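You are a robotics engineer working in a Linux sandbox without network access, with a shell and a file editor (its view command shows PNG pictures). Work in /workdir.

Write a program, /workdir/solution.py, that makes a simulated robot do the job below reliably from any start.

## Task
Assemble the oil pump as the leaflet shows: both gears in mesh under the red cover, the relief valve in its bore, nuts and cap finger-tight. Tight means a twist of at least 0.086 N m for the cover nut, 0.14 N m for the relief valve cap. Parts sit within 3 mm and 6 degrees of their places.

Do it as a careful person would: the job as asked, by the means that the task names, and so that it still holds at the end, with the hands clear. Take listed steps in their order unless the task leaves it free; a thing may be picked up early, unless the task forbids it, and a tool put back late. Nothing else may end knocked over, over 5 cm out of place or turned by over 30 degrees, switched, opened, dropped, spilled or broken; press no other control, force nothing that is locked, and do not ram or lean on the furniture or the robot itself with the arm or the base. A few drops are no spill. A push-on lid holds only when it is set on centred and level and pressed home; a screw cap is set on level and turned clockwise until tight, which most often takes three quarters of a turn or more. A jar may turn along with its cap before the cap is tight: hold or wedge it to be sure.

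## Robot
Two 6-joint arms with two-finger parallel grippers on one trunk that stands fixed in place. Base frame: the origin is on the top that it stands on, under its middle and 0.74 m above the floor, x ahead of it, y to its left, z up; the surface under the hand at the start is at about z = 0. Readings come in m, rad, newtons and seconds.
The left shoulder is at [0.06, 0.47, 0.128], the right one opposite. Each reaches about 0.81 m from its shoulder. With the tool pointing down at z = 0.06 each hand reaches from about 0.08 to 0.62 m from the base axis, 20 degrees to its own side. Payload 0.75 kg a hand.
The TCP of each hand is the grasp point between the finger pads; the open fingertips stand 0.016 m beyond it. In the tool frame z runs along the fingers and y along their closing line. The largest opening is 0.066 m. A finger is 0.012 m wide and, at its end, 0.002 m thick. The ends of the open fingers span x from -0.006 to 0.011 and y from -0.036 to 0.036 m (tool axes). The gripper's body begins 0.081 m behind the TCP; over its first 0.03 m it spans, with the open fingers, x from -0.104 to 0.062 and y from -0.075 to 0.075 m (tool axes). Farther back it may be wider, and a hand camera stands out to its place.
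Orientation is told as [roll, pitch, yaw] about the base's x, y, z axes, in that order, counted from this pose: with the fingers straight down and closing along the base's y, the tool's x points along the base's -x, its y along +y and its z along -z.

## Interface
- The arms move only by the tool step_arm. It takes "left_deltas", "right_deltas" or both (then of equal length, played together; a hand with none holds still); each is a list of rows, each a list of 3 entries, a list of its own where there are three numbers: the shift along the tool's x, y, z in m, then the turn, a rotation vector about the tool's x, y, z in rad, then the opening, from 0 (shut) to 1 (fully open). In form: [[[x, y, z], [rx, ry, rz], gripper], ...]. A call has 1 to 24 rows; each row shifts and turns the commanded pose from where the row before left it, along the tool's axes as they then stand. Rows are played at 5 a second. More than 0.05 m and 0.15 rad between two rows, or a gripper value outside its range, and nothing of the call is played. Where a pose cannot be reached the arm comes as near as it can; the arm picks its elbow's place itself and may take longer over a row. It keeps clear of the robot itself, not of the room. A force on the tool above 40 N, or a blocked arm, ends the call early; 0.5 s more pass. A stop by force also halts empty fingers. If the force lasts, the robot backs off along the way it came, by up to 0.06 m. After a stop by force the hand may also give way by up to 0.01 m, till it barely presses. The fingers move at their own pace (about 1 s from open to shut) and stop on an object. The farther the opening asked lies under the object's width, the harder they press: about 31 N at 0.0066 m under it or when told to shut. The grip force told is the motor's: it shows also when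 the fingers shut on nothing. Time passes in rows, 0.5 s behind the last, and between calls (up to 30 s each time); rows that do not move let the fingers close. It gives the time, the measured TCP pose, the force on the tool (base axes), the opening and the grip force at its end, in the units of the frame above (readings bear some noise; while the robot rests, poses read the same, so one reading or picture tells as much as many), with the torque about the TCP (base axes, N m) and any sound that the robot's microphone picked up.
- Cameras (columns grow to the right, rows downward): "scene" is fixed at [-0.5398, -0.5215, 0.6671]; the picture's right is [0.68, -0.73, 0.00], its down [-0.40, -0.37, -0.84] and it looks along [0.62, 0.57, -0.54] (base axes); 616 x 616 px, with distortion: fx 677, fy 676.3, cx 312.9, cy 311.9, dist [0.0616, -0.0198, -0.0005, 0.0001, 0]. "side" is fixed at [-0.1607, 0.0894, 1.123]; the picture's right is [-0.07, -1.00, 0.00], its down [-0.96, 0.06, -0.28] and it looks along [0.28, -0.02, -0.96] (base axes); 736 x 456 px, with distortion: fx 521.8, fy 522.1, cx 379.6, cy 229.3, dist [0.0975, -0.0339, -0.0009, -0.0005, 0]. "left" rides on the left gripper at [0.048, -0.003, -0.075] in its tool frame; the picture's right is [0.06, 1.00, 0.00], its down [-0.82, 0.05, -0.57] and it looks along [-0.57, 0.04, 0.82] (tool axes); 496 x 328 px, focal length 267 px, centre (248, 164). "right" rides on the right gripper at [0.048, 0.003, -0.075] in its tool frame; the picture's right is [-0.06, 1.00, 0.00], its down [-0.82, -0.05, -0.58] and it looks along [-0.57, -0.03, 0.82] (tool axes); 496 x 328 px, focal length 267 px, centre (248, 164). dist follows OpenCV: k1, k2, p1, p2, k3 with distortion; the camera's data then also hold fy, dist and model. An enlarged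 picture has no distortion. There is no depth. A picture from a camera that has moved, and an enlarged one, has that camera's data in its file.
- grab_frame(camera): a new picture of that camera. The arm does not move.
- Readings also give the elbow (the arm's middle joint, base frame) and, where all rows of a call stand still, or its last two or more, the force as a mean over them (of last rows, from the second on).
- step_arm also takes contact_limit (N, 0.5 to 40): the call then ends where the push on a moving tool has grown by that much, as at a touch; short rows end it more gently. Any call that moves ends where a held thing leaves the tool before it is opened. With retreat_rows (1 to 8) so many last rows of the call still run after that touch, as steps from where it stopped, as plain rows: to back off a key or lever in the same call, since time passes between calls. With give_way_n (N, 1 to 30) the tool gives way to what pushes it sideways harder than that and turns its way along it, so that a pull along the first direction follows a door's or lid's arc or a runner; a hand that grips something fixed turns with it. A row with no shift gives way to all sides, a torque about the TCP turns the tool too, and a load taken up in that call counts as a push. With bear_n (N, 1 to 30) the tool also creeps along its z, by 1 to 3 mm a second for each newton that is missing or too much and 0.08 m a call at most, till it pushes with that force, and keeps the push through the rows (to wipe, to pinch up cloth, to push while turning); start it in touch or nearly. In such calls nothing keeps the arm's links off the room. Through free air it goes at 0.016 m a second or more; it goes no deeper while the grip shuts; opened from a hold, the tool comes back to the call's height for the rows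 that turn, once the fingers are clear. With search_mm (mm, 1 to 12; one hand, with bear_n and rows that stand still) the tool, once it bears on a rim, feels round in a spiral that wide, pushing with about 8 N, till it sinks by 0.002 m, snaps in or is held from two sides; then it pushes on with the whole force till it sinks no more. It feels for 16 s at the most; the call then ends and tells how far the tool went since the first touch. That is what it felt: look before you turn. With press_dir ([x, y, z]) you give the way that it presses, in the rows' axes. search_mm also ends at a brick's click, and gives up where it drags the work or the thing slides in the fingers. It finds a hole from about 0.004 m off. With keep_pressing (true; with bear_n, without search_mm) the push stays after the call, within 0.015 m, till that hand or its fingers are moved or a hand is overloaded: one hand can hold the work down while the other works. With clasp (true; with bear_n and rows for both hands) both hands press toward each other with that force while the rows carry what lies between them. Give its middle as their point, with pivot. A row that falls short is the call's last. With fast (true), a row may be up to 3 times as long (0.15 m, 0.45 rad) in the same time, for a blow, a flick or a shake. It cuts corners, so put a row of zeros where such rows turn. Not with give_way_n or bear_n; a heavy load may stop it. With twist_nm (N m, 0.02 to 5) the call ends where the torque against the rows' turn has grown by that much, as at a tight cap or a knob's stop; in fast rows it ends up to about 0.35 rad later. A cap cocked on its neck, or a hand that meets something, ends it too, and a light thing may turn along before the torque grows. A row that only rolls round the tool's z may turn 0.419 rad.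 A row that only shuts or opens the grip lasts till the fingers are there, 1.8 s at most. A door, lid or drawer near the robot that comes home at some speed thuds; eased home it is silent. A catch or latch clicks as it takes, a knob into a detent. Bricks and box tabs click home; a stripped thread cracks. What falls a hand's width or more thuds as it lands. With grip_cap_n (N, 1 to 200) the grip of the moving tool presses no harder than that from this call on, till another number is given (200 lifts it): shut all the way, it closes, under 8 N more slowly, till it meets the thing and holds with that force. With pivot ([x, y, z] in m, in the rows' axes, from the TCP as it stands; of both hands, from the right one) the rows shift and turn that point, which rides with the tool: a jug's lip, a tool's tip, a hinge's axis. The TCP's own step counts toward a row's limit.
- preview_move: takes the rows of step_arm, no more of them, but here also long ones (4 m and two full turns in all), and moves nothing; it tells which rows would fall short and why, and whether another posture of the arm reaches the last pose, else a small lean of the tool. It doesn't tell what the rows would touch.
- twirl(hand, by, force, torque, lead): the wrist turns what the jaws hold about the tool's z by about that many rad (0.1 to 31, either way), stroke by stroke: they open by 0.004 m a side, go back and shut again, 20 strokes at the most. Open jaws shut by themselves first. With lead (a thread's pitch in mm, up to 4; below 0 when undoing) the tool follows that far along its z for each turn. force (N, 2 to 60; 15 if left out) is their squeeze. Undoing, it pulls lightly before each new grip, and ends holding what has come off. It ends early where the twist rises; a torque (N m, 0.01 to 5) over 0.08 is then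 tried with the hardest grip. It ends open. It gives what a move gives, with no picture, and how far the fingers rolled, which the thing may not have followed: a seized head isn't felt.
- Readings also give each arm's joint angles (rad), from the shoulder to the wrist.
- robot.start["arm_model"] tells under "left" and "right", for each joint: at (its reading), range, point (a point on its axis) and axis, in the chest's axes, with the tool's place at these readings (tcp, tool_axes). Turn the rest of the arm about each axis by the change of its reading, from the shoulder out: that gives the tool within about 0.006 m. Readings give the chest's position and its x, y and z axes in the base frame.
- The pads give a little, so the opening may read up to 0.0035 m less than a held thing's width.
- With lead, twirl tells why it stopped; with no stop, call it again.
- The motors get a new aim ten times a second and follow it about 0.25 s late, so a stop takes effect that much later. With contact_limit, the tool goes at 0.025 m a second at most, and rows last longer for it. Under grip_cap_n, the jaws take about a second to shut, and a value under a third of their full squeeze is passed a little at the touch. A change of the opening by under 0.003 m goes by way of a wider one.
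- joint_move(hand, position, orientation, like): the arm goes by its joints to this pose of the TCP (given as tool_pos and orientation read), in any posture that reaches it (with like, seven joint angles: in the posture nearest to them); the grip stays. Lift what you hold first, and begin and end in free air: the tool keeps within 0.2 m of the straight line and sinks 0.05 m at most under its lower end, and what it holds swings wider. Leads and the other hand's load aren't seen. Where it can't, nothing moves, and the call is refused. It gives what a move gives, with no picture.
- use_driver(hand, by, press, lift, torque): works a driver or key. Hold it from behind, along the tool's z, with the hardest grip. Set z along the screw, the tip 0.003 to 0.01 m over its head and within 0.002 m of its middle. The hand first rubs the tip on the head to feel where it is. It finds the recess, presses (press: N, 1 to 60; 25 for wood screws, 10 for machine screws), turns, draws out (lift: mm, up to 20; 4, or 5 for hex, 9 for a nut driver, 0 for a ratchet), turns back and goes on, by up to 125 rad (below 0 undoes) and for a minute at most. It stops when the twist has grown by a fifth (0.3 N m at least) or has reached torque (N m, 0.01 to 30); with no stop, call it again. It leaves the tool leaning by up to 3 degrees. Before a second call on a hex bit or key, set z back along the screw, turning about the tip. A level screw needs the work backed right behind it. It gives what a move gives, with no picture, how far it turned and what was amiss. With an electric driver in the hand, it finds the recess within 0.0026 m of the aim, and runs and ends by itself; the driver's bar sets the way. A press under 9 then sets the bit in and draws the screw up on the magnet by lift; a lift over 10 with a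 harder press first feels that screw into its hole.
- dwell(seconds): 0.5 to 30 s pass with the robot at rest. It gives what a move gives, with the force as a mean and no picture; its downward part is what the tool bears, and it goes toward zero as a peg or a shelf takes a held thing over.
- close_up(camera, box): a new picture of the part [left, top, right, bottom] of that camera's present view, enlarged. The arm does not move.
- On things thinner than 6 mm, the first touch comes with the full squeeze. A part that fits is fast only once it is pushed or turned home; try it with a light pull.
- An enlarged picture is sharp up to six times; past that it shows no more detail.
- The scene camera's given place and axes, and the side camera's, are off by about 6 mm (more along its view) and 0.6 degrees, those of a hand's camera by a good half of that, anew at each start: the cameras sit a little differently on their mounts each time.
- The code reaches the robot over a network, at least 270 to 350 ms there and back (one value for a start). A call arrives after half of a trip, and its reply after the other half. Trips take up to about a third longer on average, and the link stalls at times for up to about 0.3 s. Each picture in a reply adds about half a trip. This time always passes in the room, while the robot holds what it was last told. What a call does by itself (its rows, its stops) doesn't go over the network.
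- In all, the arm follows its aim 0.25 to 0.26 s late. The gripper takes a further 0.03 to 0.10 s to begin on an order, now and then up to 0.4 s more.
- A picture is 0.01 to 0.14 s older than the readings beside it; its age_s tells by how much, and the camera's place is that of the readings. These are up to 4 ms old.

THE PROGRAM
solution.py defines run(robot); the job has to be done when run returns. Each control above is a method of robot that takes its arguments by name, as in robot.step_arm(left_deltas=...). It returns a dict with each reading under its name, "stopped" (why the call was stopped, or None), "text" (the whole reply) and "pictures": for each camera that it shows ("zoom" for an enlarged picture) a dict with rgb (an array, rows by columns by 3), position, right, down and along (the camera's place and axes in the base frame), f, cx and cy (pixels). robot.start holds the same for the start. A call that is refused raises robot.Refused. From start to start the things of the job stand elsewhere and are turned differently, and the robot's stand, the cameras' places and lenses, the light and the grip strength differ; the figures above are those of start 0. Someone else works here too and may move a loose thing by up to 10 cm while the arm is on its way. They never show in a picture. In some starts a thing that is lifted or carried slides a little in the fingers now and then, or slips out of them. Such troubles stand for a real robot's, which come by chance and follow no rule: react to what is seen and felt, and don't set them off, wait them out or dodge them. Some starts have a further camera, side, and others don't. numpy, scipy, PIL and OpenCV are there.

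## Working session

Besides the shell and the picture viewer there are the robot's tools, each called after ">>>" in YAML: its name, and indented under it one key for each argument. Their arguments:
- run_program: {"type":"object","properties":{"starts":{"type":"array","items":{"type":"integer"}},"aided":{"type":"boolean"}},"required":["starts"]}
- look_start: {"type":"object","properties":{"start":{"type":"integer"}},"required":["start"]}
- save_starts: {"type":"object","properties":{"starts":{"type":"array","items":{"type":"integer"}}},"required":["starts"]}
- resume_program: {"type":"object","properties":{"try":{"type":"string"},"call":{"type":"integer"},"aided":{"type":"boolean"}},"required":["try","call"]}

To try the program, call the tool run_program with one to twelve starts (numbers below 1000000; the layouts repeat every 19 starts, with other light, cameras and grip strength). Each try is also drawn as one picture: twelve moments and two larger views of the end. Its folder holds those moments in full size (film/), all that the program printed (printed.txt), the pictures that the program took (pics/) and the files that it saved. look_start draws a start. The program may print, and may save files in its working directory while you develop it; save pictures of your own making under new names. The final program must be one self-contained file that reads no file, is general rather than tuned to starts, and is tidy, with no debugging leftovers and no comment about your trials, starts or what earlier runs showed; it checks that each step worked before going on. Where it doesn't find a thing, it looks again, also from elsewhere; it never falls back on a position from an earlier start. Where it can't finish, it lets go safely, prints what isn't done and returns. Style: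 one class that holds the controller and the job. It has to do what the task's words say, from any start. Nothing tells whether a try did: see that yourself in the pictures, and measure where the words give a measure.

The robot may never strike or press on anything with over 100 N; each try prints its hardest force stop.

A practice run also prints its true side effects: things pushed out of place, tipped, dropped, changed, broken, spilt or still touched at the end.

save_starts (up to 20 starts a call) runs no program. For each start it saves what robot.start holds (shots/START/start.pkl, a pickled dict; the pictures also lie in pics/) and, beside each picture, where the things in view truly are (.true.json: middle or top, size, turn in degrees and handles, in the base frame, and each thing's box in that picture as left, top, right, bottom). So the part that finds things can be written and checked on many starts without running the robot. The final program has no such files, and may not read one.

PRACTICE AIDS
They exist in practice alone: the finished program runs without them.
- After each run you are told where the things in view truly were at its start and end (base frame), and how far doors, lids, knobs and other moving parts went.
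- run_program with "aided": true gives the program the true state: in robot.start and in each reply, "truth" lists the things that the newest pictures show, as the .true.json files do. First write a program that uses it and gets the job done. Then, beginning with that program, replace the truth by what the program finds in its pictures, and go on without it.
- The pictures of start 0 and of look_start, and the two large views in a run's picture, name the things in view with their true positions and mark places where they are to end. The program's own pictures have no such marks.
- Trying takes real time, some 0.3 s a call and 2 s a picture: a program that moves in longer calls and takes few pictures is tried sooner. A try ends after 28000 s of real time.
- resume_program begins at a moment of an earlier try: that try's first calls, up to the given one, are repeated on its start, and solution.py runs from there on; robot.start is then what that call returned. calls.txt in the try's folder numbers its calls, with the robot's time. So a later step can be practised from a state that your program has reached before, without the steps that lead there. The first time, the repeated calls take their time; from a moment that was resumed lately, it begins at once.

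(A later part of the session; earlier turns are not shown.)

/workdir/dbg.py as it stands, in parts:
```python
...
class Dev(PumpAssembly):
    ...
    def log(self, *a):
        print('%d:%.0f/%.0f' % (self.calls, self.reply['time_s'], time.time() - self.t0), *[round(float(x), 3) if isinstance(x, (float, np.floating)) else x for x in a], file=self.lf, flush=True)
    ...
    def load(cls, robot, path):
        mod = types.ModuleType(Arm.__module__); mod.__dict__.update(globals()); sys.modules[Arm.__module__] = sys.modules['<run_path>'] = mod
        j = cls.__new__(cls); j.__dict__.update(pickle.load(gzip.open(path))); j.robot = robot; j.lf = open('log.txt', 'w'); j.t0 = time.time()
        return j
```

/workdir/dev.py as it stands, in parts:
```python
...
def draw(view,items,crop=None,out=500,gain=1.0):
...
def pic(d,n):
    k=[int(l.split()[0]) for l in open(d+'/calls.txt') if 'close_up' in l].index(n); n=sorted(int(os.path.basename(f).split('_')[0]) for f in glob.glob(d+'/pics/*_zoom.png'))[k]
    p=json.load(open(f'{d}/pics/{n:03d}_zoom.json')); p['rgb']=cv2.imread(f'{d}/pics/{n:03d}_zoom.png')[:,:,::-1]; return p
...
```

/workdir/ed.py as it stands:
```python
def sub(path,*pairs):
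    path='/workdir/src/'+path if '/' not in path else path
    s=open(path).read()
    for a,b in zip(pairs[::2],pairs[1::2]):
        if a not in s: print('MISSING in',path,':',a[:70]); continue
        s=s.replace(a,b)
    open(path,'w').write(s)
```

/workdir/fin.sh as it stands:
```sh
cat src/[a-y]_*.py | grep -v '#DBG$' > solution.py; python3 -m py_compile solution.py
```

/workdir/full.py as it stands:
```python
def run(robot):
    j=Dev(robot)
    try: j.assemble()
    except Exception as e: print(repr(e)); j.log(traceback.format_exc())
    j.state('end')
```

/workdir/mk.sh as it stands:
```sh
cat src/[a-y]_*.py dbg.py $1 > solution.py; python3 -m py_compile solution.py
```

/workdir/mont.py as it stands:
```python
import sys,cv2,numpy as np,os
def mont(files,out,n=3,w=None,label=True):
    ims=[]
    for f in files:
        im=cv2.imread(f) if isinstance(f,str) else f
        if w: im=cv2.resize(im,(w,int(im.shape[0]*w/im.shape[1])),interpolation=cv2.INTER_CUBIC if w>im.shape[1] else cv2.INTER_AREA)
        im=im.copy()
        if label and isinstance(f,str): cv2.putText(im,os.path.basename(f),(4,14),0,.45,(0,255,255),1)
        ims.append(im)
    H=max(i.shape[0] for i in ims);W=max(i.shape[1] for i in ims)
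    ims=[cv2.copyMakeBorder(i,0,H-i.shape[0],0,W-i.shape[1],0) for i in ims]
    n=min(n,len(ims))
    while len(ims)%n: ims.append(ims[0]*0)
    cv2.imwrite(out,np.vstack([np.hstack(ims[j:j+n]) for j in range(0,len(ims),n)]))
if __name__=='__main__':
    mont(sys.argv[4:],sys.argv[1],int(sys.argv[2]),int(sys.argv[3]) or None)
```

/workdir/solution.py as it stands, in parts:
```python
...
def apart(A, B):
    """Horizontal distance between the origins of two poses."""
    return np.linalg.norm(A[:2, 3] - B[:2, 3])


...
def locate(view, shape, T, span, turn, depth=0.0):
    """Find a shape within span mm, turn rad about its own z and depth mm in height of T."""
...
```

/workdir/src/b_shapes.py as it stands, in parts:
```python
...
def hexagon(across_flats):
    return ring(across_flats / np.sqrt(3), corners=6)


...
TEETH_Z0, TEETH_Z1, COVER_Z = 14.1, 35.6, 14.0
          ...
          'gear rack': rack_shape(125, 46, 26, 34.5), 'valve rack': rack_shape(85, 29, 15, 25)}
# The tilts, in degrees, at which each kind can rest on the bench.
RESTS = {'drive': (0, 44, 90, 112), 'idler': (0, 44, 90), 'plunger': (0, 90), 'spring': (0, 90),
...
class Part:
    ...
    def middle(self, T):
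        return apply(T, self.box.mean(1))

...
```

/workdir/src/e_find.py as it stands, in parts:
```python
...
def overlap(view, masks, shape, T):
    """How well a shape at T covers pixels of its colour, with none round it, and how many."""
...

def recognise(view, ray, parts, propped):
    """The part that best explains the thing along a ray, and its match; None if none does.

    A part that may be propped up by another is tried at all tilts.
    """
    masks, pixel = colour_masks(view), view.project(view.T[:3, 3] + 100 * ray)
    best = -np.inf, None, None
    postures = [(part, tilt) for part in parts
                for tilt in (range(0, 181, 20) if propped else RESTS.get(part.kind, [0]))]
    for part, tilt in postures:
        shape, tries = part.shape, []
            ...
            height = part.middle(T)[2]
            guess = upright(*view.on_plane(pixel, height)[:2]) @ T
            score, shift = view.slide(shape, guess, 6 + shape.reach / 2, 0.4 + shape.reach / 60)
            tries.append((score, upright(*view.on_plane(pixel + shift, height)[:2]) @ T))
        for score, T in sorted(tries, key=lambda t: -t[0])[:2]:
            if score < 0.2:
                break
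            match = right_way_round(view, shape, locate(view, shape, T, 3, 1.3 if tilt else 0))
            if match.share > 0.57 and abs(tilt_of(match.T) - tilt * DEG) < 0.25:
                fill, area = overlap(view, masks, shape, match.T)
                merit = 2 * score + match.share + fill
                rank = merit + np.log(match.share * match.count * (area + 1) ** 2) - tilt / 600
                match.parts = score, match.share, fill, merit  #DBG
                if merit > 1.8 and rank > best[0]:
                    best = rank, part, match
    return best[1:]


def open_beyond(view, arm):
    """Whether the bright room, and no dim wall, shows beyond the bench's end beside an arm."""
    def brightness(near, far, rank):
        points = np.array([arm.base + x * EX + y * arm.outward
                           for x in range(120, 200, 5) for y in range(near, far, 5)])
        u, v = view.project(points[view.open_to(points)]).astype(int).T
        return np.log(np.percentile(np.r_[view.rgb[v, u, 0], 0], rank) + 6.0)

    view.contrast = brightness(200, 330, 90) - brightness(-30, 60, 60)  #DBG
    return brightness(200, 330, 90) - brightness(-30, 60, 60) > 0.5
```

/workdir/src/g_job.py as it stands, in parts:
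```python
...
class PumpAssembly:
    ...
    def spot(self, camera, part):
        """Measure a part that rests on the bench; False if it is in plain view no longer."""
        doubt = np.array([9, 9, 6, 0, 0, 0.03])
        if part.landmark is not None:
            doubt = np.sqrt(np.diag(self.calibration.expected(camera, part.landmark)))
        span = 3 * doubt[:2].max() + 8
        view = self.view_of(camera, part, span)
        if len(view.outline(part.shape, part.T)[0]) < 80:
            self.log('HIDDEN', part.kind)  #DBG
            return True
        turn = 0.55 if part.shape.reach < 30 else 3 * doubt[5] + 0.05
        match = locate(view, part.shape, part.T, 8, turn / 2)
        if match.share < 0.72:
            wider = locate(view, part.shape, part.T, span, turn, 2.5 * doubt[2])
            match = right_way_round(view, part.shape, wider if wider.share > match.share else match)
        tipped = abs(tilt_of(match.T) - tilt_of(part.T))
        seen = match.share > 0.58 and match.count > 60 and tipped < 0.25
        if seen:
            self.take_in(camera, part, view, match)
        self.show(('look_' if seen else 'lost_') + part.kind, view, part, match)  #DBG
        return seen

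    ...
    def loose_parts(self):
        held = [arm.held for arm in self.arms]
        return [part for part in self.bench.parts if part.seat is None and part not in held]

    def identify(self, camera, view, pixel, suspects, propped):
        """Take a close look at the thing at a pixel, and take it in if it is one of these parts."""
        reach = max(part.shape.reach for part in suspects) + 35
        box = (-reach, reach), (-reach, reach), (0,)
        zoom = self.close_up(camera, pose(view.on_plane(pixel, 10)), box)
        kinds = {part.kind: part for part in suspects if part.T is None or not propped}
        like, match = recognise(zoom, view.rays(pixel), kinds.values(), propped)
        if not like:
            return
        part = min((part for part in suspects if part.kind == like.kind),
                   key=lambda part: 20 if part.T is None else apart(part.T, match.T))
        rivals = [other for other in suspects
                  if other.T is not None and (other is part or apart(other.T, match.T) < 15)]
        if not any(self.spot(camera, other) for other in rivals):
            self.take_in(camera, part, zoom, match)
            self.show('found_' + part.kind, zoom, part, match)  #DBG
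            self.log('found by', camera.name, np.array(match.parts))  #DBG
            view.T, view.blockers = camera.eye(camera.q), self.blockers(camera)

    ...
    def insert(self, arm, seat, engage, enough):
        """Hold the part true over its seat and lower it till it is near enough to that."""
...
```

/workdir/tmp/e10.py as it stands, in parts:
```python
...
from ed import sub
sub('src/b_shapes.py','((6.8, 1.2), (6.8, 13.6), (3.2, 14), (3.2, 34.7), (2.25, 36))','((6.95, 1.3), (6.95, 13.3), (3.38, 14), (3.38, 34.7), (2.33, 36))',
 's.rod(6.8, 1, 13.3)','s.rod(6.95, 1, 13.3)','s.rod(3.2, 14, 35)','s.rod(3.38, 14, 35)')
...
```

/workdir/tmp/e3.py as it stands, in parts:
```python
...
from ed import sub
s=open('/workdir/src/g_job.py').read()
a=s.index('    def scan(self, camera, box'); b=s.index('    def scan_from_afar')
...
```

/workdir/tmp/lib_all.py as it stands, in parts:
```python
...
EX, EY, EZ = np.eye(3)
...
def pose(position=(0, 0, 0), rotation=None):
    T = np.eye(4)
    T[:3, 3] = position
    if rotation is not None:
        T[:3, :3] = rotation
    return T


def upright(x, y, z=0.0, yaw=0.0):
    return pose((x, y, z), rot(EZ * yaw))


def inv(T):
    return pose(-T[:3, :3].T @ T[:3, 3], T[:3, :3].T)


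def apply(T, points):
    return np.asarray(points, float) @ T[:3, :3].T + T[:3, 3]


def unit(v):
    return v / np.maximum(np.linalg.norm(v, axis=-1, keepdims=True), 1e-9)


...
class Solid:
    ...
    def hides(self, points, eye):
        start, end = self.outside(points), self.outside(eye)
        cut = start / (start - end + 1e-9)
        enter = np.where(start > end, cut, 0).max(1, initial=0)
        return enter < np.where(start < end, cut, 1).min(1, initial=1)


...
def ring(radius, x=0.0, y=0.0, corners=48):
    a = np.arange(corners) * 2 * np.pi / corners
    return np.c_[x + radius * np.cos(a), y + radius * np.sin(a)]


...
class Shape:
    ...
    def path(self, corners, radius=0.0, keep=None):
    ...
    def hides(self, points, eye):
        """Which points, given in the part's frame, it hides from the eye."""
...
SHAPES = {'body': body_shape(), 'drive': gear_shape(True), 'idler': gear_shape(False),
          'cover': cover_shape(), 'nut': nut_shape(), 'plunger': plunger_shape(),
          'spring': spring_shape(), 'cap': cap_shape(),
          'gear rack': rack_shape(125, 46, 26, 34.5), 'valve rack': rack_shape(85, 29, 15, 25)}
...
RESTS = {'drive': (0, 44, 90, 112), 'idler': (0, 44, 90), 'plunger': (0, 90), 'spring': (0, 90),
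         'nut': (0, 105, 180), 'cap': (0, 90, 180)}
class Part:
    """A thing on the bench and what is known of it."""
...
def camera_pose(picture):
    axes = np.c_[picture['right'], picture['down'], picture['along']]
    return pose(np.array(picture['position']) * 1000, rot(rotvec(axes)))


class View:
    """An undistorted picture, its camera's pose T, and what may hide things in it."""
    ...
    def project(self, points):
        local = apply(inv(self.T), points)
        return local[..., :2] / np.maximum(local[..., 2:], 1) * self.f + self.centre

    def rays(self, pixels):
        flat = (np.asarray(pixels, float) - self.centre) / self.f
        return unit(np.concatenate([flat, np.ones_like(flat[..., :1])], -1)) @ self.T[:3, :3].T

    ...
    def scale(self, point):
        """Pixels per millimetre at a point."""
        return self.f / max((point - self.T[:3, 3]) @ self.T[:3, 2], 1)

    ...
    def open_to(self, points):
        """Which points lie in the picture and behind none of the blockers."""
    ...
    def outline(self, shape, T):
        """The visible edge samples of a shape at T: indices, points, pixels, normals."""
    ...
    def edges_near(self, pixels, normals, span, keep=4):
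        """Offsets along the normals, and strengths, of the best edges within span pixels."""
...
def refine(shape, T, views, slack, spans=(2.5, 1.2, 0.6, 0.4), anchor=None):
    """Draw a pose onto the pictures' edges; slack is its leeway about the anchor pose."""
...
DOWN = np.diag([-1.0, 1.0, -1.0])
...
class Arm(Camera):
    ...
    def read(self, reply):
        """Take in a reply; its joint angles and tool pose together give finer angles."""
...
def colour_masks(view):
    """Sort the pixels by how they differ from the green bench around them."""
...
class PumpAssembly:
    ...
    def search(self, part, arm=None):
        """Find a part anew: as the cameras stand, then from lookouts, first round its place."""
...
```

```bash
cd /workdir/runs/034_start91; python3 ../../mont.py ../../tmp/m.png 3 520 v008*.jpg v014*.jpg v017*.jpg v040*.jpg v041*.jpg v043*.jpg; grep -A1 -E "found_(idler|drive)" log.txt | cut -c1-150; grep -h -A1 -E "found_(idler|drive)" ../03[0-4]*/log.txt | grep -A1 -E "tilt (9|8|4|1)[0-9]" | cut -c1-130 | grep -v '^--' | paste - - | head -50
```

```text
16:14/149 #8 found_idler share 0.718 628 T [ 85.73 310.74  20.66] yaw 98.4 tilt 91.5 lm None
16:14/149 found by side [0.32 0.72 0.92 2.28]
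--
132:400/844 #40 found_drive share 0.801 381 T [275.15 373.77   0.04] yaw 167.0 tilt 0.0 lm 9
132:400/845 found by left [0.27 0.8  0.97 2.31]
14:8/120 #8 found_drive share 0.779 775 T [130.99 155.53  31.61] yaw -96.3 tilt 111.8 lm None	14:8/120 found by side [0.38 0.78 0.95 2.5 ]
124:272/492 #45 found_idler share 0.829 468 T [106.65 302.25   4.6 ] yaw -150.7 tilt 46.1 lm None	124:272/492 found by side [0.26 0.83 0.97 2.32]
15:15/164 #7 found_drive share 0.701 782 T [136.16 317.93  19.53] yaw -81.8 tilt 89.6 lm None	15:15/164 found by side [0.26 0.7  0.97 2.2 ]
58:134/317 #28 found_drive share 0.746 790 T [  64.52 -142.12   19.51] yaw -176.9 tilt 90.2 lm None	58:134/317 found by right [0.28 0.75 0.71 2.01]
55:137/359 #27 found_drive share 0.757 626 T [118.06 188.21  31.17] yaw 117.2 tilt 111.0 lm None	55:137/359 found by left [0.31 0.76 0.92 2.29]
18:14/133 #9 found_idler share 0.697 720 T [ 94.93 310.34  19.72] yaw 88.1 tilt 89.8 lm None	18:14/134 found by side [0.35 0.7  0.93 2.33]
80:211/590 #24 found_drive share 0.706 840 T [154.92 314.63  20.35] yaw -92.0 tilt 89.2 lm None	80:211/590 found by side [0.27 0.71 0.92 2.18]
108:306/691 #32 found_drive share 0.807 748 T [ 58.82 134.79   4.1 ] yaw 107.3 tilt 45.7 lm None	108:306/691 found by side [0.24 0.81 0.96 2.25]
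18:15/166 #9 found_idler share 0.697 720 T [ 94.94 310.39  19.72] yaw 88.1 tilt 89.8 lm None	18:15/166 found by side [0.36 0.7  0.93 2.34]
100:323/893 #30 found_drive share 0.743 835 T [150.49 319.47  19.91] yaw -92.0 tilt 90.4 lm None	100:323/893 found by scene [0.26 0.74 0.96 2.22]
150:457/1081 #43 found_drive share 0.839 632 T [ 58.97 132.67   3.95] yaw 113.7 tilt 45.6 lm None	150:457/1081 found by side [0.3  0.84 0.95 2.39]
15:8/177 #8 found_drive share 0.601 760 T [143.12 320.14  20.27] yaw -79.1 tilt 90.5 lm None	15:8/177 found by side [0.34 0.6  0.9  2.18]
55:128/350 #32 found_drive share 0.866 434 T [ -4.46 -89.71  31.11] yaw 46.9 tilt 111.3 lm None	55:128/350 found by right [0.29 0.87 0.97 2.41]
121:252/559 #49 found_drive share 0.634 738 T [ 271.92 -241.67   19.25] yaw 32.3 tilt 89.3 lm None	121:252/559 found by side [0.25 0.63 0.98 2.11]
14:8/109 #7 found_drive share 0.775 748 T [126.77 156.46  31.79] yaw -96.0 tilt 112.1 lm None	14:8/109 found by side [0.36 0.78 0.87 2.35]
147:318/625 #51 found_idler share 0.753 632 T [372.8  245.4   20.15] yaw 77.5 tilt 90.5 lm None	147:318/625 found by left [0.33 0.75 0.48 1.89]
98:269/615 #36 found_idler share 0.812 650 T [134.26 284.72   4.44] yaw -120.5 tilt 45.7 lm None	98:269/615 found by side [0.28 0.81 0.99 2.37]
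126:251/481 #50 found_idler share 0.851 619 T [309.   196.89   4.53] yaw -40.9 tilt 45.9 lm None	126:251/481 found by side [0.41 0.85 0.99 2.65]
71:145/335 #32 found_drive share 0.689 636 T [178.34 102.08  19.36] yaw 29.5 tilt 88.9 lm None	71:145/335 found by right [0.3  0.69 0.99 2.27]
99:284/765 #44 found_idler share 0.765 733 T [164.15  38.74  19.7 ] yaw -90.0 tilt 89.6 lm None	99:284/765 found by side [0.27 0.77 0.96 2.27]
15:13/148 #8 found_drive share 0.843 726 T [  32.01 -351.38    4.49] yaw -178.7 tilt 46.2 lm None	15:13/148 found by side [0.28 0.84 0.92 2.32]
118:247/664 #44 found_idler share 0.845 575 T [ 164.49 -194.7     4.45] yaw 168.1 tilt 46.0 lm None	118:247/664 found by left [0.37 0.85 0.84 2.43]
114:219/455 #47 found_idler share 0.816 474 T [115.09  50.15   4.44] yaw -11.8 tilt 45.4 lm None	114:219/455 found by side [0.37 0.82 1.   2.56]
15:14/119 #8 found_drive share 0.599 744 T [150.19 310.49  20.42] yaw -89.2 tilt 90.7 lm None	15:14/119 found by side [0.32 0.6  0.9  2.13]
77:195/528 #30 found_drive share 0.779 739 T [ 62.34 132.03   4.14] yaw 18.0 tilt 46.0 lm None	77:195/528 found by side [0.24 0.78 0.98 2.23]
17:14/159 #8 found_drive share 0.714 762 T [127.18 158.71  31.75] yaw -95.7 tilt 112.1 lm None	17:14/159 found by side [0.36 0.71 0.93 2.36]
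81:192/377 #35 found_idler share 0.733 679 T [298.95 165.61  20.25] yaw -168.1 tilt 90.7 lm None	81:192/377 found by left [0.3  0.73 0.94 2.26]
16:14/149 #8 found_idler share 0.718 628 T [ 85.73 310.74  20.66] yaw 98.4 tilt 91.5 lm None	16:14/149 found by side [0.32 0.72 0.92 2.28]
88:183/428 #39 found_idler share 0.847 681 T [ 48.05 188.52  19.7 ] yaw -50.4 tilt 89.6 lm None	88:183/428 found by scene [0.34 0.85 0.97 2.5 ]
```

View /workdir/tmp/m.png

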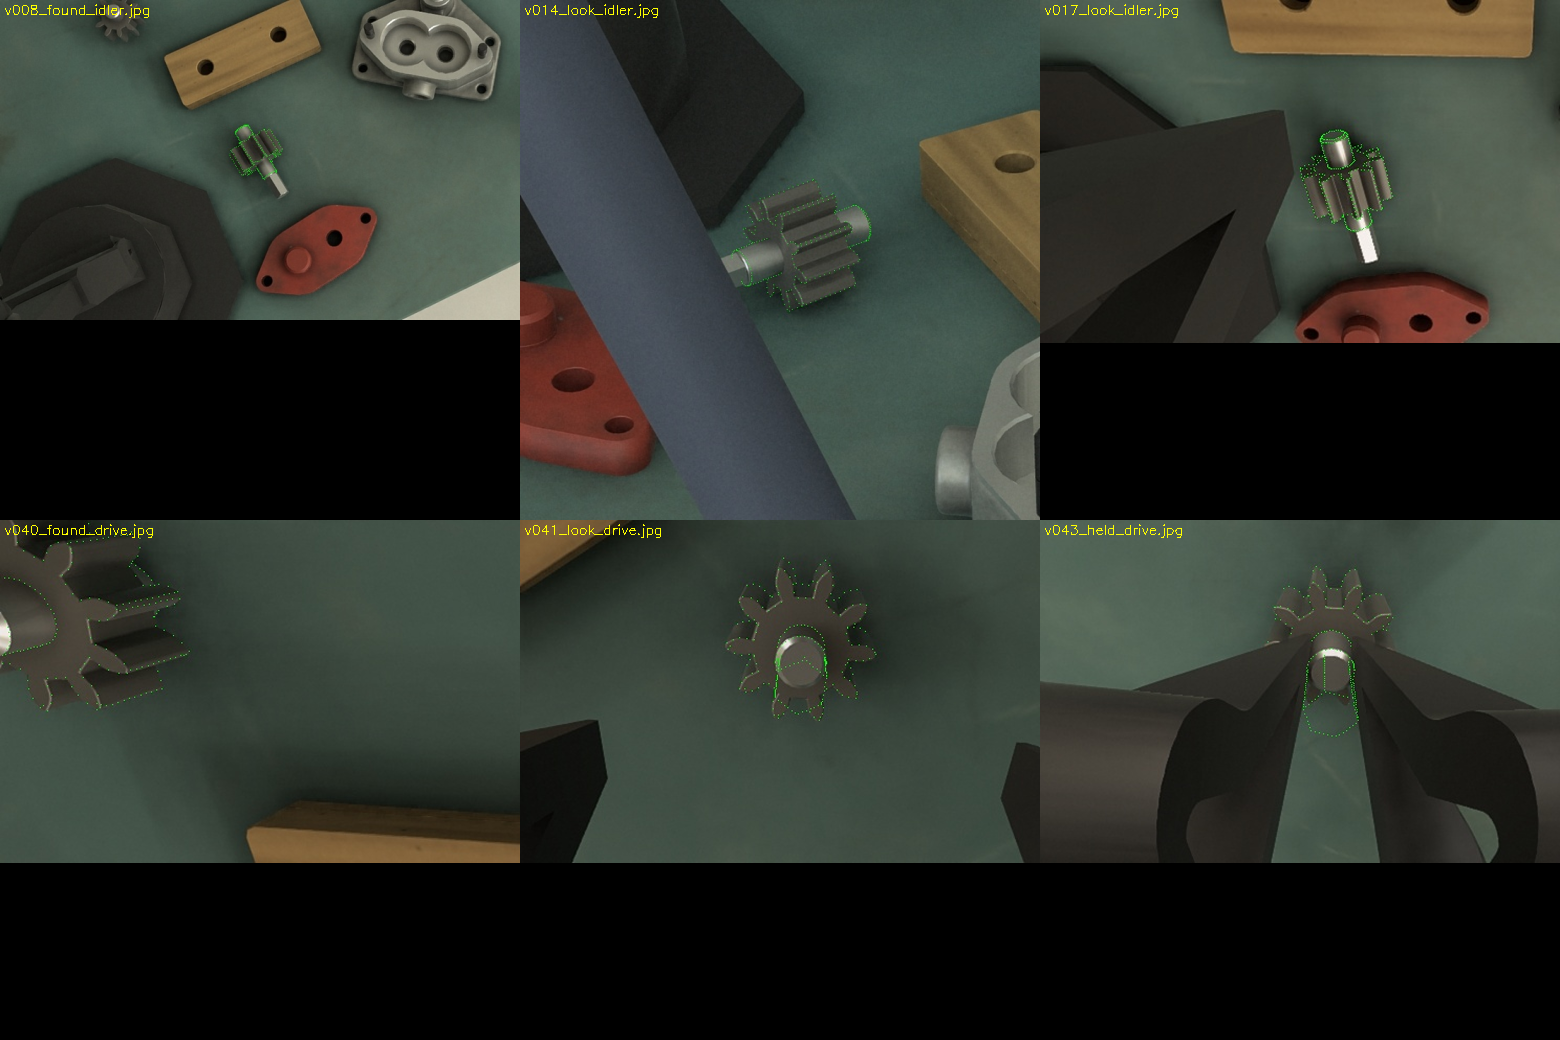

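```bash
cd /workdir; cat > t47.py <<'EOF'
from dev import *
import re
# dataset of gear views: (picture, camera pose, gear pose by the idler model, true kind)
half=int(sys.argv[1]); out=[]; rng=np.random.default_rng(0); items=[]
for d in sorted(glob.glob('runs/0[23][0-9]_*')):
    if not os.path.exists(d+'/log.txt') or not glob.glob(d+'/pics/*_zoom.png') or d<'runs/027': continue
    true={}; seen=[]
    for l in open(d+'/log.txt'):
        m=re.search(r'TRUE (drive|idler) \[(.*?)\] (\S+) (\S+)',l)
        if m: true[m[1]]=(np.array(m[2].split(),float),float(m[4]))
        m=re.match(r'(\d+):\S+ #(\d+) (found|look)_(drive|idler) share (\S+) (\d+) T \[(.*?)\] yaw (\S+) tilt (\S+)',l)
        if m and true:
            P=np.array(m[7].split(),float); kind=min(true,key=lambda k:np.linalg.norm((true[k][0]-P)[:2])); tilt=float(m[9])
            key=(kind,round(tilt/20),int(m[6])//15)
            if key in seen: continue
            seen.append(key)
            if tilt>20 or rng.random()<0.25: items.append((d,int(m[1]),m[3],m[4],kind,P,float(m[8]),tilt,true[kind]))
print(len(items),sum(i[7]>20 for i in items))
pickle.dump(items,open('tmp/gear_items.pkl','wb'))
EOF
python3 t47.py 0; du -sh runs; df -h . | tail -1; ls runs/034_start91/pics | head -3; cat > t48.py <<'EOF'
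from dev import *
p=pic('runs/034_start91',16); v=View(p,camera_pose(p)); ray=unit(np.array([102,312,20])-v.T[:3,3])
import inspect
s=open('src/e_find.py').read(); a=s.index('def recognise'); b=s.index('def open_beyond')
exec(s[a:b].replace("            if match.share > 0.57","            print(part.kind,tilt,round(score,2),round(match.share,2),match.count,match.T[:3,3],match.T[:3,2],overlap(view, masks, shape, match.T))\n            if match.share > 0.57"))
recognise(v,ray,[Part('drive'),Part('idler')],0)
EOF
python3 t48.py
```

```text
496 319
11G	runs
/dev/vda        252G   13G   69G  16% /
000_left.json
000_left.png
000_right.json
drive 44 0.21 0.54 824 [125.58 321.59   2.93] [-0.74 -0.14  0.66] (np.float64(0.7365214773183459), np.float64(3249.0))
drive 90 0.25 0.55 768 [ 88.65 315.48  18.54] [ 0.99  0.14 -0.01] (np.float64(0.7925796494146248), np.float64(3519.0))
drive 90 0.24 0.65 827 [137.43 323.09  20.17] [-0.99 -0.17  0.  ] (np.float64(0.9725158562367865), np.float64(4140.0))
drive 112 0.21 0.45 757 [134.24 322.34  43.66] [-0.9  -0.21 -0.39] (np.float64(0.8406945929610861), np.float64(3672.0))
drive 112 0.2 0.55 796 [138.13 321.36  27.36] [-0.96 -0.11 -0.26] (np.float64(0.9651333634719711), np.float64(3906.0))
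idler 44 0.21 0.45 698 [ 97.63 317.75   0.91] [0.68 0.06 0.73] (np.float64(0.8507538878509592), np.float64(3384.0))
idler 44 0.2 0.47 638 [122.46 321.2   -4.  ] [-0.62 -0.13  0.77] (np.float64(0.5407210491956255), np.float64(2680.0))
idler 90 0.33 0.73 628 [ 89.3  315.82  14.7 ] [ 0.99  0.15 -0.02] (np.float64(0.9226076358457493), np.float64(3532.0))
idler 90 0.24 0.45 672 [103.51 346.98  27.64] [ 0.18 -0.98  0.  ] (np.float64(0.5633004484304933), np.float64(2772.0))
```

```bash
cd /workdir; cat > t49.py <<'EOF'
from dev import *
import re
items=pickle.load(open('tmp/gear_items.pkl','rb')); h=int(sys.argv[1]); out=[]; t0=time.time()
cv2.setNumThreads(1)
for d,call,how,said,kind,P,yaw,tilt,true in items[::-1][h::2]:
    if time.time()-t0>540: break
    try:
        n=[re.search(r'#(\d+)',l)[1] for l in open(d+'/log.txt') if l.startswith(f'{call}:') and f'{how}_{said}' in l][0]
        im=cv2.imread(glob.glob(f'{d}/v{int(n):03d}_*')[0]).astype(int); p=pic(d,call)
    except Exception as e: print(e); continue
    if im.shape!=p['rgb'].shape: continue
    g=np.argwhere(im[...,1]-p['rgb'][...,1]>35)
    if len(g)<20 or len(g)>2500: continue
    px=(np.percentile(g,3,0)+np.percentile(g,97,0))[::-1]/2
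    v=View(p,camera_pose(p)); t=min((0,44,90,112),key=lambda t:abs(t-tilt)); RESTS[kind]=(t,)
    like,m=recognise(v,v.rays(px),[Part(kind)],0)
    if like: out.append((d,call,kind,t,m.T,m.share))
pickle.dump(out,open(f'tmp/gear_set{h}.pkl','wb')); print(len(out))
EOF
export OMP_NUM_THREADS=1 OPENBLAS_NUM_THREADS=1; python3 t49.py 0 & python3 t49.py 1; wait
```

```text
200
200
```

```bash
cd /workdir; cat > t50.py <<'EOF'
from dev import *
S=pickle.load(open('tmp/gear_set0.pkl','rb'))+pickle.load(open('tmp/gear_set1.pkl','rb'))
D,I=SHAPES['drive'],SHAPES['idler']; FLIP=pose(EZ*49.7,DOWN); rows=[]
for n,(d,call,kind,t,T,share) in enumerate(S):
    p=pic(d,call); v=View(p,camera_pose(p)); masks=colour_masks(v)
    T=refine(I,T,[v],[10,10,10,.1,.1,.1],(1.2,.6,.4,.3)).T
    for e,E in enumerate((T,T@FLIP)):
        if E[2,2]<-0.5: continue
        best=0; cnt=0
        for k in range(5):
            G=E@upright(0,0,0,k*np.pi/5); idx,pts,px,nm=v.outline(D,G); s=D.edges[idx,2]>52
            if s.sum()<5: continue
            sc=v.scale(pts.mean(0)); off,st=v.edges_near(px[s],nm[s],max(.6*sc,2.5))
            hit=((np.abs(off)<max(.45*sc,1.2))&(st>.15)).any(1).mean()
            if hit>=best: best,cnt=hit,s.sum()
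        pts=apply(E,[(x,y,z) for x,y in ring(3.5,corners=6) for z in range(55,69,2)]); ok=v.open_to(pts)
        eye=v.T[:3,3]; free=ok&~I.hides(apply(inv(E),2*pts-eye),apply(inv(E),eye))
        u,w=v.project(pts[ok]).astype(int).T; f=masks['thing'][w,u]
        rows.append((n,kind=='drive' and e==0,t,best,cnt,ok.mean(),free.mean(),f.mean() if ok.any() else -1,v.scale(T[:3,3])))
rows=np.array(rows,float); np.save('tmp/stub.npy',rows)
for t in (0,44,90,112):
  for pos in (1,0):
    r=rows[(rows[:,1]==pos)&(rows[:,2]==t)&(rows[:,5]>.8)]
    if len(r): print(t,pos,len(r),'edge',np.percentile(r[:,3],[0,2,10,50,90,98,100]),'fill',np.percentile(r[:,7],[0,2,10,50,90,98,100]))
EOF
python3 t50.py
```

```text
0 1 89 edge [0.44 0.55 0.73 0.86 0.95 0.99 1.  ] fill [0.14 0.17 0.35 0.98 1.   1.   1.  ]
0 0 81 edge [0.02 0.04 0.06 0.21 0.34 0.38 0.39] fill [0.02 0.06 0.12 0.86 1.   1.   1.  ]
44 1 42 edge [0.22 0.4  0.65 0.82 0.96 0.98 0.98] fill [0.81 0.81 0.9  1.   1.   1.   1.  ]
44 0 46 edge [0.01 0.01 0.03 0.21 0.34 0.39 0.42] fill [0.   0.   0.01 0.67 1.   1.   1.  ]
90 1 87 edge [0.35 0.46 0.73 0.86 0.96 0.98 0.99] fill [0.38 0.67 0.69 1.   1.   1.   1.  ]
90 0 113 edge [0.   0.   0.   0.05 0.27 0.47 0.86] fill [0.   0.   0.   0.   0.95 1.   1.  ]
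112 1 14 edge [0.78 0.8  0.85 0.91 0.94 0.97 0.98] fill [0.79 0.8  0.83 0.93 1.   1.   1.  ]
112 0 15 edge [0.   0.   0.01 0.03 0.06 0.13 0.16] fill [0.  0.  0.  0.1 1.  1.  1. ]
```

```bash
cd /workdir; cat > t51.py <<'EOF'
from dev import *
S=pickle.load(open('tmp/gear_set0.pkl','rb'))+pickle.load(open('tmp/gear_set1.pkl','rb')); r=np.load('tmp/stub.npy')
bad=r[(r[:,5]>.8)&(((r[:,1]==1)&(r[:,3]<.6))|((r[:,1]==0)&(r[:,3]>.42)))]; fs=[]
for row in bad:
    d,call,kind,t,T,share=S[int(row[0])]; print(d,call,kind,round(share,2),row)
    p=pic(d,call); v=View(p,camera_pose(p)); f='tmp/o%d_%d.png'%(row[0],row[3]*100); cv2.imwrite(f,draw(v,[(SHAPES[kind],T)],40,380)); fs.append(f)
print('partly hidden',(r[:,5]<=.8).mean())
os.system('python3 mont.py tmp/m.png 5 320 '+' '.join(fs))
EOF
python3 t51.py
```

```text
runs/033_start80 95 drive 0.77 [ 35.     1.     0.     0.46 213.     1.     0.5    0.45   1.58]
runs/028_start42 95 drive 0.85 [119.     1.    44.     0.46  76.     1.     0.     1.     1.6 ]
runs/028_start41 96 drive 0.83 [125.     1.    44.     0.22  76.     1.     0.     1.     1.66]
runs/028_start39 79 drive 0.79 [132.     1.     0.     0.58 182.     1.     0.19   0.83   2.68]
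runs/028_start36 111 drive 0.59 [140.     1.    90.     0.36 176.     1.     1.     0.93   4.13]
runs/028_start29 181 idler 0.84 [144.     0.    90.     0.67  15.     1.     0.     1.     3.14]
runs/033_start93 81 drive 0.9 [220.     1.    44.     0.43  76.     1.     0.     1.     1.78]
runs/029_start53 76 drive 0.58 [297.     1.    90.     0.5  212.     1.     0.64   0.83   1.64]
runs/029_start53 76 drive 0.58 [297.     0.    90.     0.43  70.     1.     0.24   1.     1.64]
runs/028_start42 162 idler 0.81 [318.     0.    90.     0.48  75.     1.     0.21   0.9    2.91]
runs/028_start42 93 drive 0.87 [320.     1.    44.     0.5   76.     1.     0.     1.     1.58]
runs/028_start39 95 drive 0.69 [330.     1.     0.     0.44 212.     1.     0.24   0.81   1.73]
runs/028_start38 172 drive 0.66 [333.     1.    90.     0.35 135.     1.     0.98   1.     2.57]
runs/027_start37 146 idler 0.58 [356.     0.    90.     0.45 155.     1.     1.     0.5    1.89]
runs/027_start29 53 drive 0.69 [366.     0.    90.     0.42 132.     1.     0.74   0.33   1.71]
runs/027_start19 308 idler 0.87 [392.     0.    44.     0.42  76.     1.     0.     1.     1.81]
runs/027_start19 105 idler 0.68 [396.     0.    90.     0.86 187.     1.     0.98   0.86   3.71]
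partly hidden 0.09479553903345725
```

View /workdir/tmp/m.png

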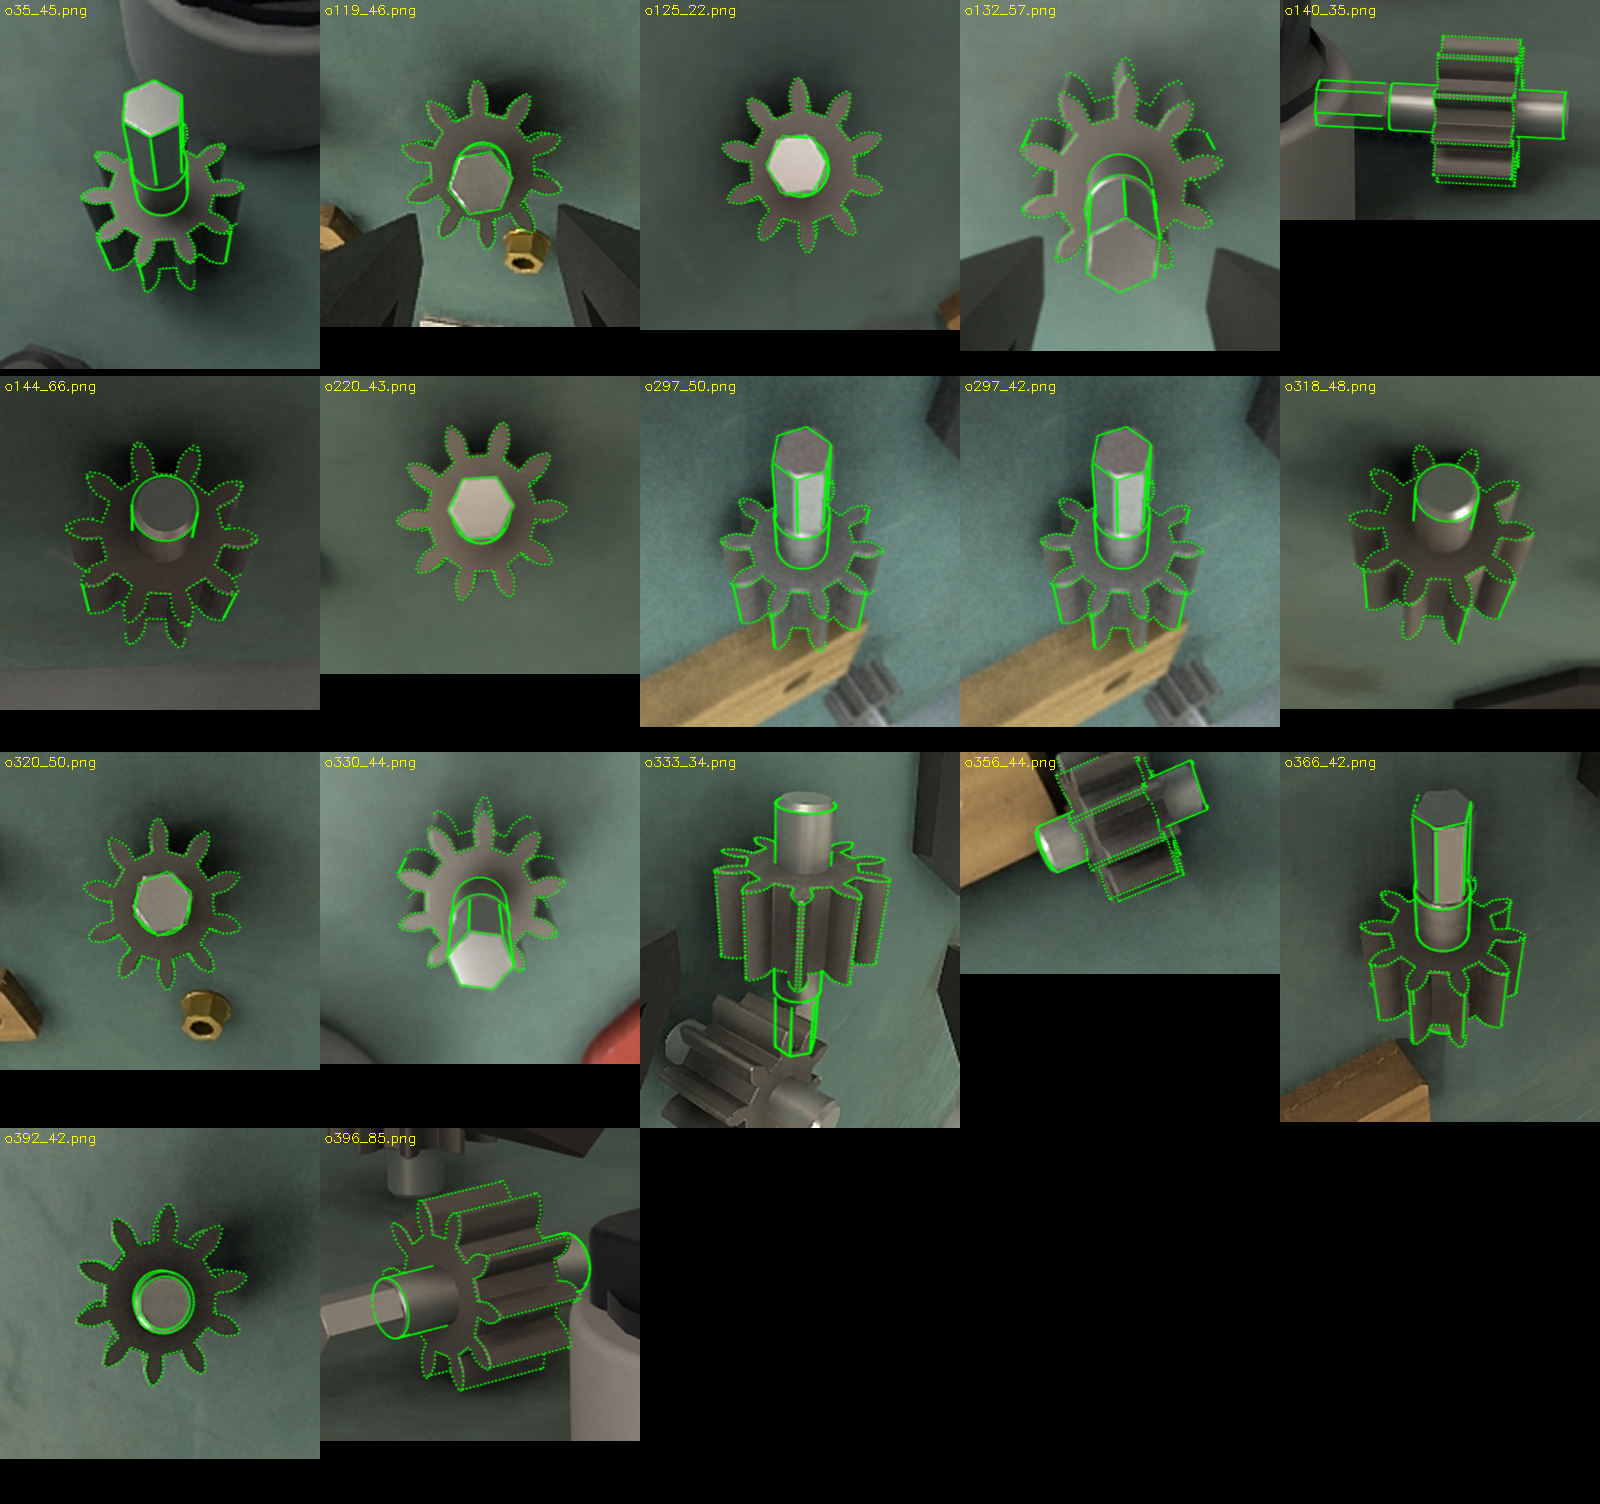

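```bash
cd /workdir; cat > tmp/e4.py <<'EOF'
import sys; sys.path.insert(0,'/workdir')
from ed import sub
sub('e_find.py','''def recognise(view, ray, parts, propped):
''','''def second_opinion(view, kind, T):
    """A matched part's kind and pose; the gears are told apart by the drive's hexagon."""
    if kind not in ('drive', 'idler'):
        return kind, T
    drive, tries = SHAPES['drive'], []
    ends = [end for end in (T, T @ pose(EZ * (TEETH_Z0 + TEETH_Z1), DOWN)) if end[2, 2] > -0.5]
    for end, tooth in itertools.product(ends, range(5)):
        guess = end @ upright(0, 0, 0, tooth * np.pi / 5)
        which, _, pixels, normals = view.outline(drive, guess)
        stub, share = drive.edges[which, 2] > 52, 0.5
        if stub.sum() > 100:
            reach = max(0.45 * view.scale(T[:3, 3]), 1.2)
            offsets, strengths = view.edges_near(pixels[stub], normals[stub], reach + 1)
            share = ((np.abs(offsets) < reach) & (strengths > 0.15)).any(1).mean()
        tries.append((share, guess))
    share, guess = max(tries, key=lambda t: t[0])
    return ('drive', guess) if share > 0.62 else (kind if share > 0.38 else 'idler', T)


def recognise(view, ray, parts, propped):
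''',
'''    """The part that best explains the thing along a ray, and its match; None if none does.
''','''    """The kind of part that best explains the thing along a ray, and its match; else None.
''',
'''                    best = rank, part, match
    return best[1:]
''','''                    best = rank, part.kind, match
    _, kind, match = best
    if kind in ('drive', 'idler'):
        parts = match.parts  #DBG
        kind, T = second_opinion(view, kind, match.T)
        match = refine(SHAPES[kind], T, [view], [10, 10, 10, 0.1, 0.1, 0.1], (0.6, 0.4, 0.3))
        match.parts = parts  #DBG
    return kind, match
''',
'''    """A matched part's kind and pose; the gears are told apart by the drive's hexagon."""
    if kind not in ('drive', 'idler'):
        return kind, T
''','''    """A matched gear's kind and pose, put right where the drive's hexagon clearly tells."""
''','second_opinion','tell_gear',"if kind in ('drive', 'idler'):","if kind in GEARS:")
sub('b_shapes.py','''# The tilts, in degrees, at which each''','''GEARS = 'drive', 'idler'
# The tilts, in degrees, at which each''')
sub('g_job.py','''        like, match = recognise(zoom, view.rays(pixel), kinds.values(), propped)
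        if not like:
            return
        part = min((part for part in suspects if part.kind == like.kind),
                   key=lambda part: 20 if part.T is None else apart(part.T, match.T))
        rivals = [other for other in suspects
                  if other.T is not None and (other is part or apart(other.T, match.T) < 15)]
        if not any(self.spot(camera, other) for other in rivals):
''','''        kind, match = recognise(zoom, view.rays(pixel), kinds.values(), propped)
        alike = [part for part in self.loose_parts() if part.kind == kind]
        if not alike:
            return
        part = min(alike, key=lambda part: 20 if part.T is None else apart(part.T, match.T))
        place = pose(part.middle(match.T))
        rivals = [other for other in suspects if other is not part and other.T is not None
                  and apart(pose(other.middle(other.T)), place) < 15]
        if not any(self.spot(camera, other) for other in [part] + rivals if other.T is not None):
            for other in rivals:
                other.T = other.landmark = None
''',
'''        seen = match.share > 0.58 and match.count > 60 and tipped < 0.25
''','''        seen = match.share > 0.58 and match.count > 60 and tipped < 0.25
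        if seen and part.kind in GEARS:
            seen = tell_gear(view, part.kind, match.T)[0] == part.kind
            if not seen: self.log('OTHERGEAR')  #DBG
''')
EOF
python3 tmp/e4.py; sh fin.sh; python3 tmp/lint.py solution.py; cat > t52.py <<'EOF'
from dev import *
import collections
S=pickle.load(open('tmp/gear_set0.pkl','rb'))+pickle.load(open('tmp/gear_set1.pkl','rb')); c=collections.Counter()
for n,(d,call,kind,t,T,share) in enumerate(S):
    p=pic(d,call); v=View(p,camera_pose(p))
    for said in GEARS:
        m=locate(v,SHAPES[said],T,4,0 if said==kind else .3)
        if m.share<.58: c[kind,said,'lowshare']+=1; continue
        k,G=tell_gear(v,said,m.T); flip=bool(G[:3,2]@T[:3,2]<0); c[kind,said,k,flip]+=1
        if said==kind and (k!=kind or flip): print(n,d,call,kind,t,round(share,2),k,flip)
for k in sorted(c,key=str): print(k,c[k])
for call,P in ((16,(102,312,20)),(132,(275,374,30)),(134,(275,374,30)),(136,(275,374,30))):
    p=pic('runs/034_start91',call); v=View(p,camera_pose(p)); k,m=recognise(v,v.rays(v.size/2),[Part('drive' if call>20 else 'idler')],0); print(call,k,m and (m.share,m.T[:3,2]))
EOF
python3 t52.py
```

```text
unused globals {'run'}
eye unused {'q'}
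solve unused {'landmark'}
rested unused {'share'}
unused attrs set()
self attrs not defined {'GIVE', 'JOINTS', 'BINS', 'CELL', 'FRICTION', 'LOAD_FRICTION', 'DROOP', 'LEAST_STEP'}
396 runs/027_start19 105 idler 90 0.68 drive True
('drive', 'drive', 'drive', False) 245
('drive', 'drive', 'lowshare') 1
('drive', 'idler', 'drive', False) 185
('drive', 'idler', 'idler', False) 49
('drive', 'idler', 'lowshare') 12
('idler', 'drive', 'drive', False) 24
('idler', 'drive', 'idler', False) 76
('idler', 'drive', 'lowshare') 54
('idler', 'idler', 'drive', True) 1
('idler', 'idler', 'idler', False) 152
('idler', 'idler', 'lowshare') 1
16 drive (np.float64(0.732484076433121), array([-0.99, -0.15,  0.01]))
132 None None
134 idler (np.float64(0.7717171717171717), array([ 0.01, -0.02,  1.  ]))
136 idler (np.float64(0.7586206896551724), array([ 0.01, -0.02,  1.  ]))
```

```bash
cd /workdir; sh mk.sh full.py; cat > ok.py <<'EOF'
import sys,glob,re
for d in sorted(glob.glob('/workdir/runs/%s_*'%sys.argv[1])): print(d.split('/')[-1], open(d+'/printed.txt').read().strip()[:150])
EOF
```

```text
(no output)
```

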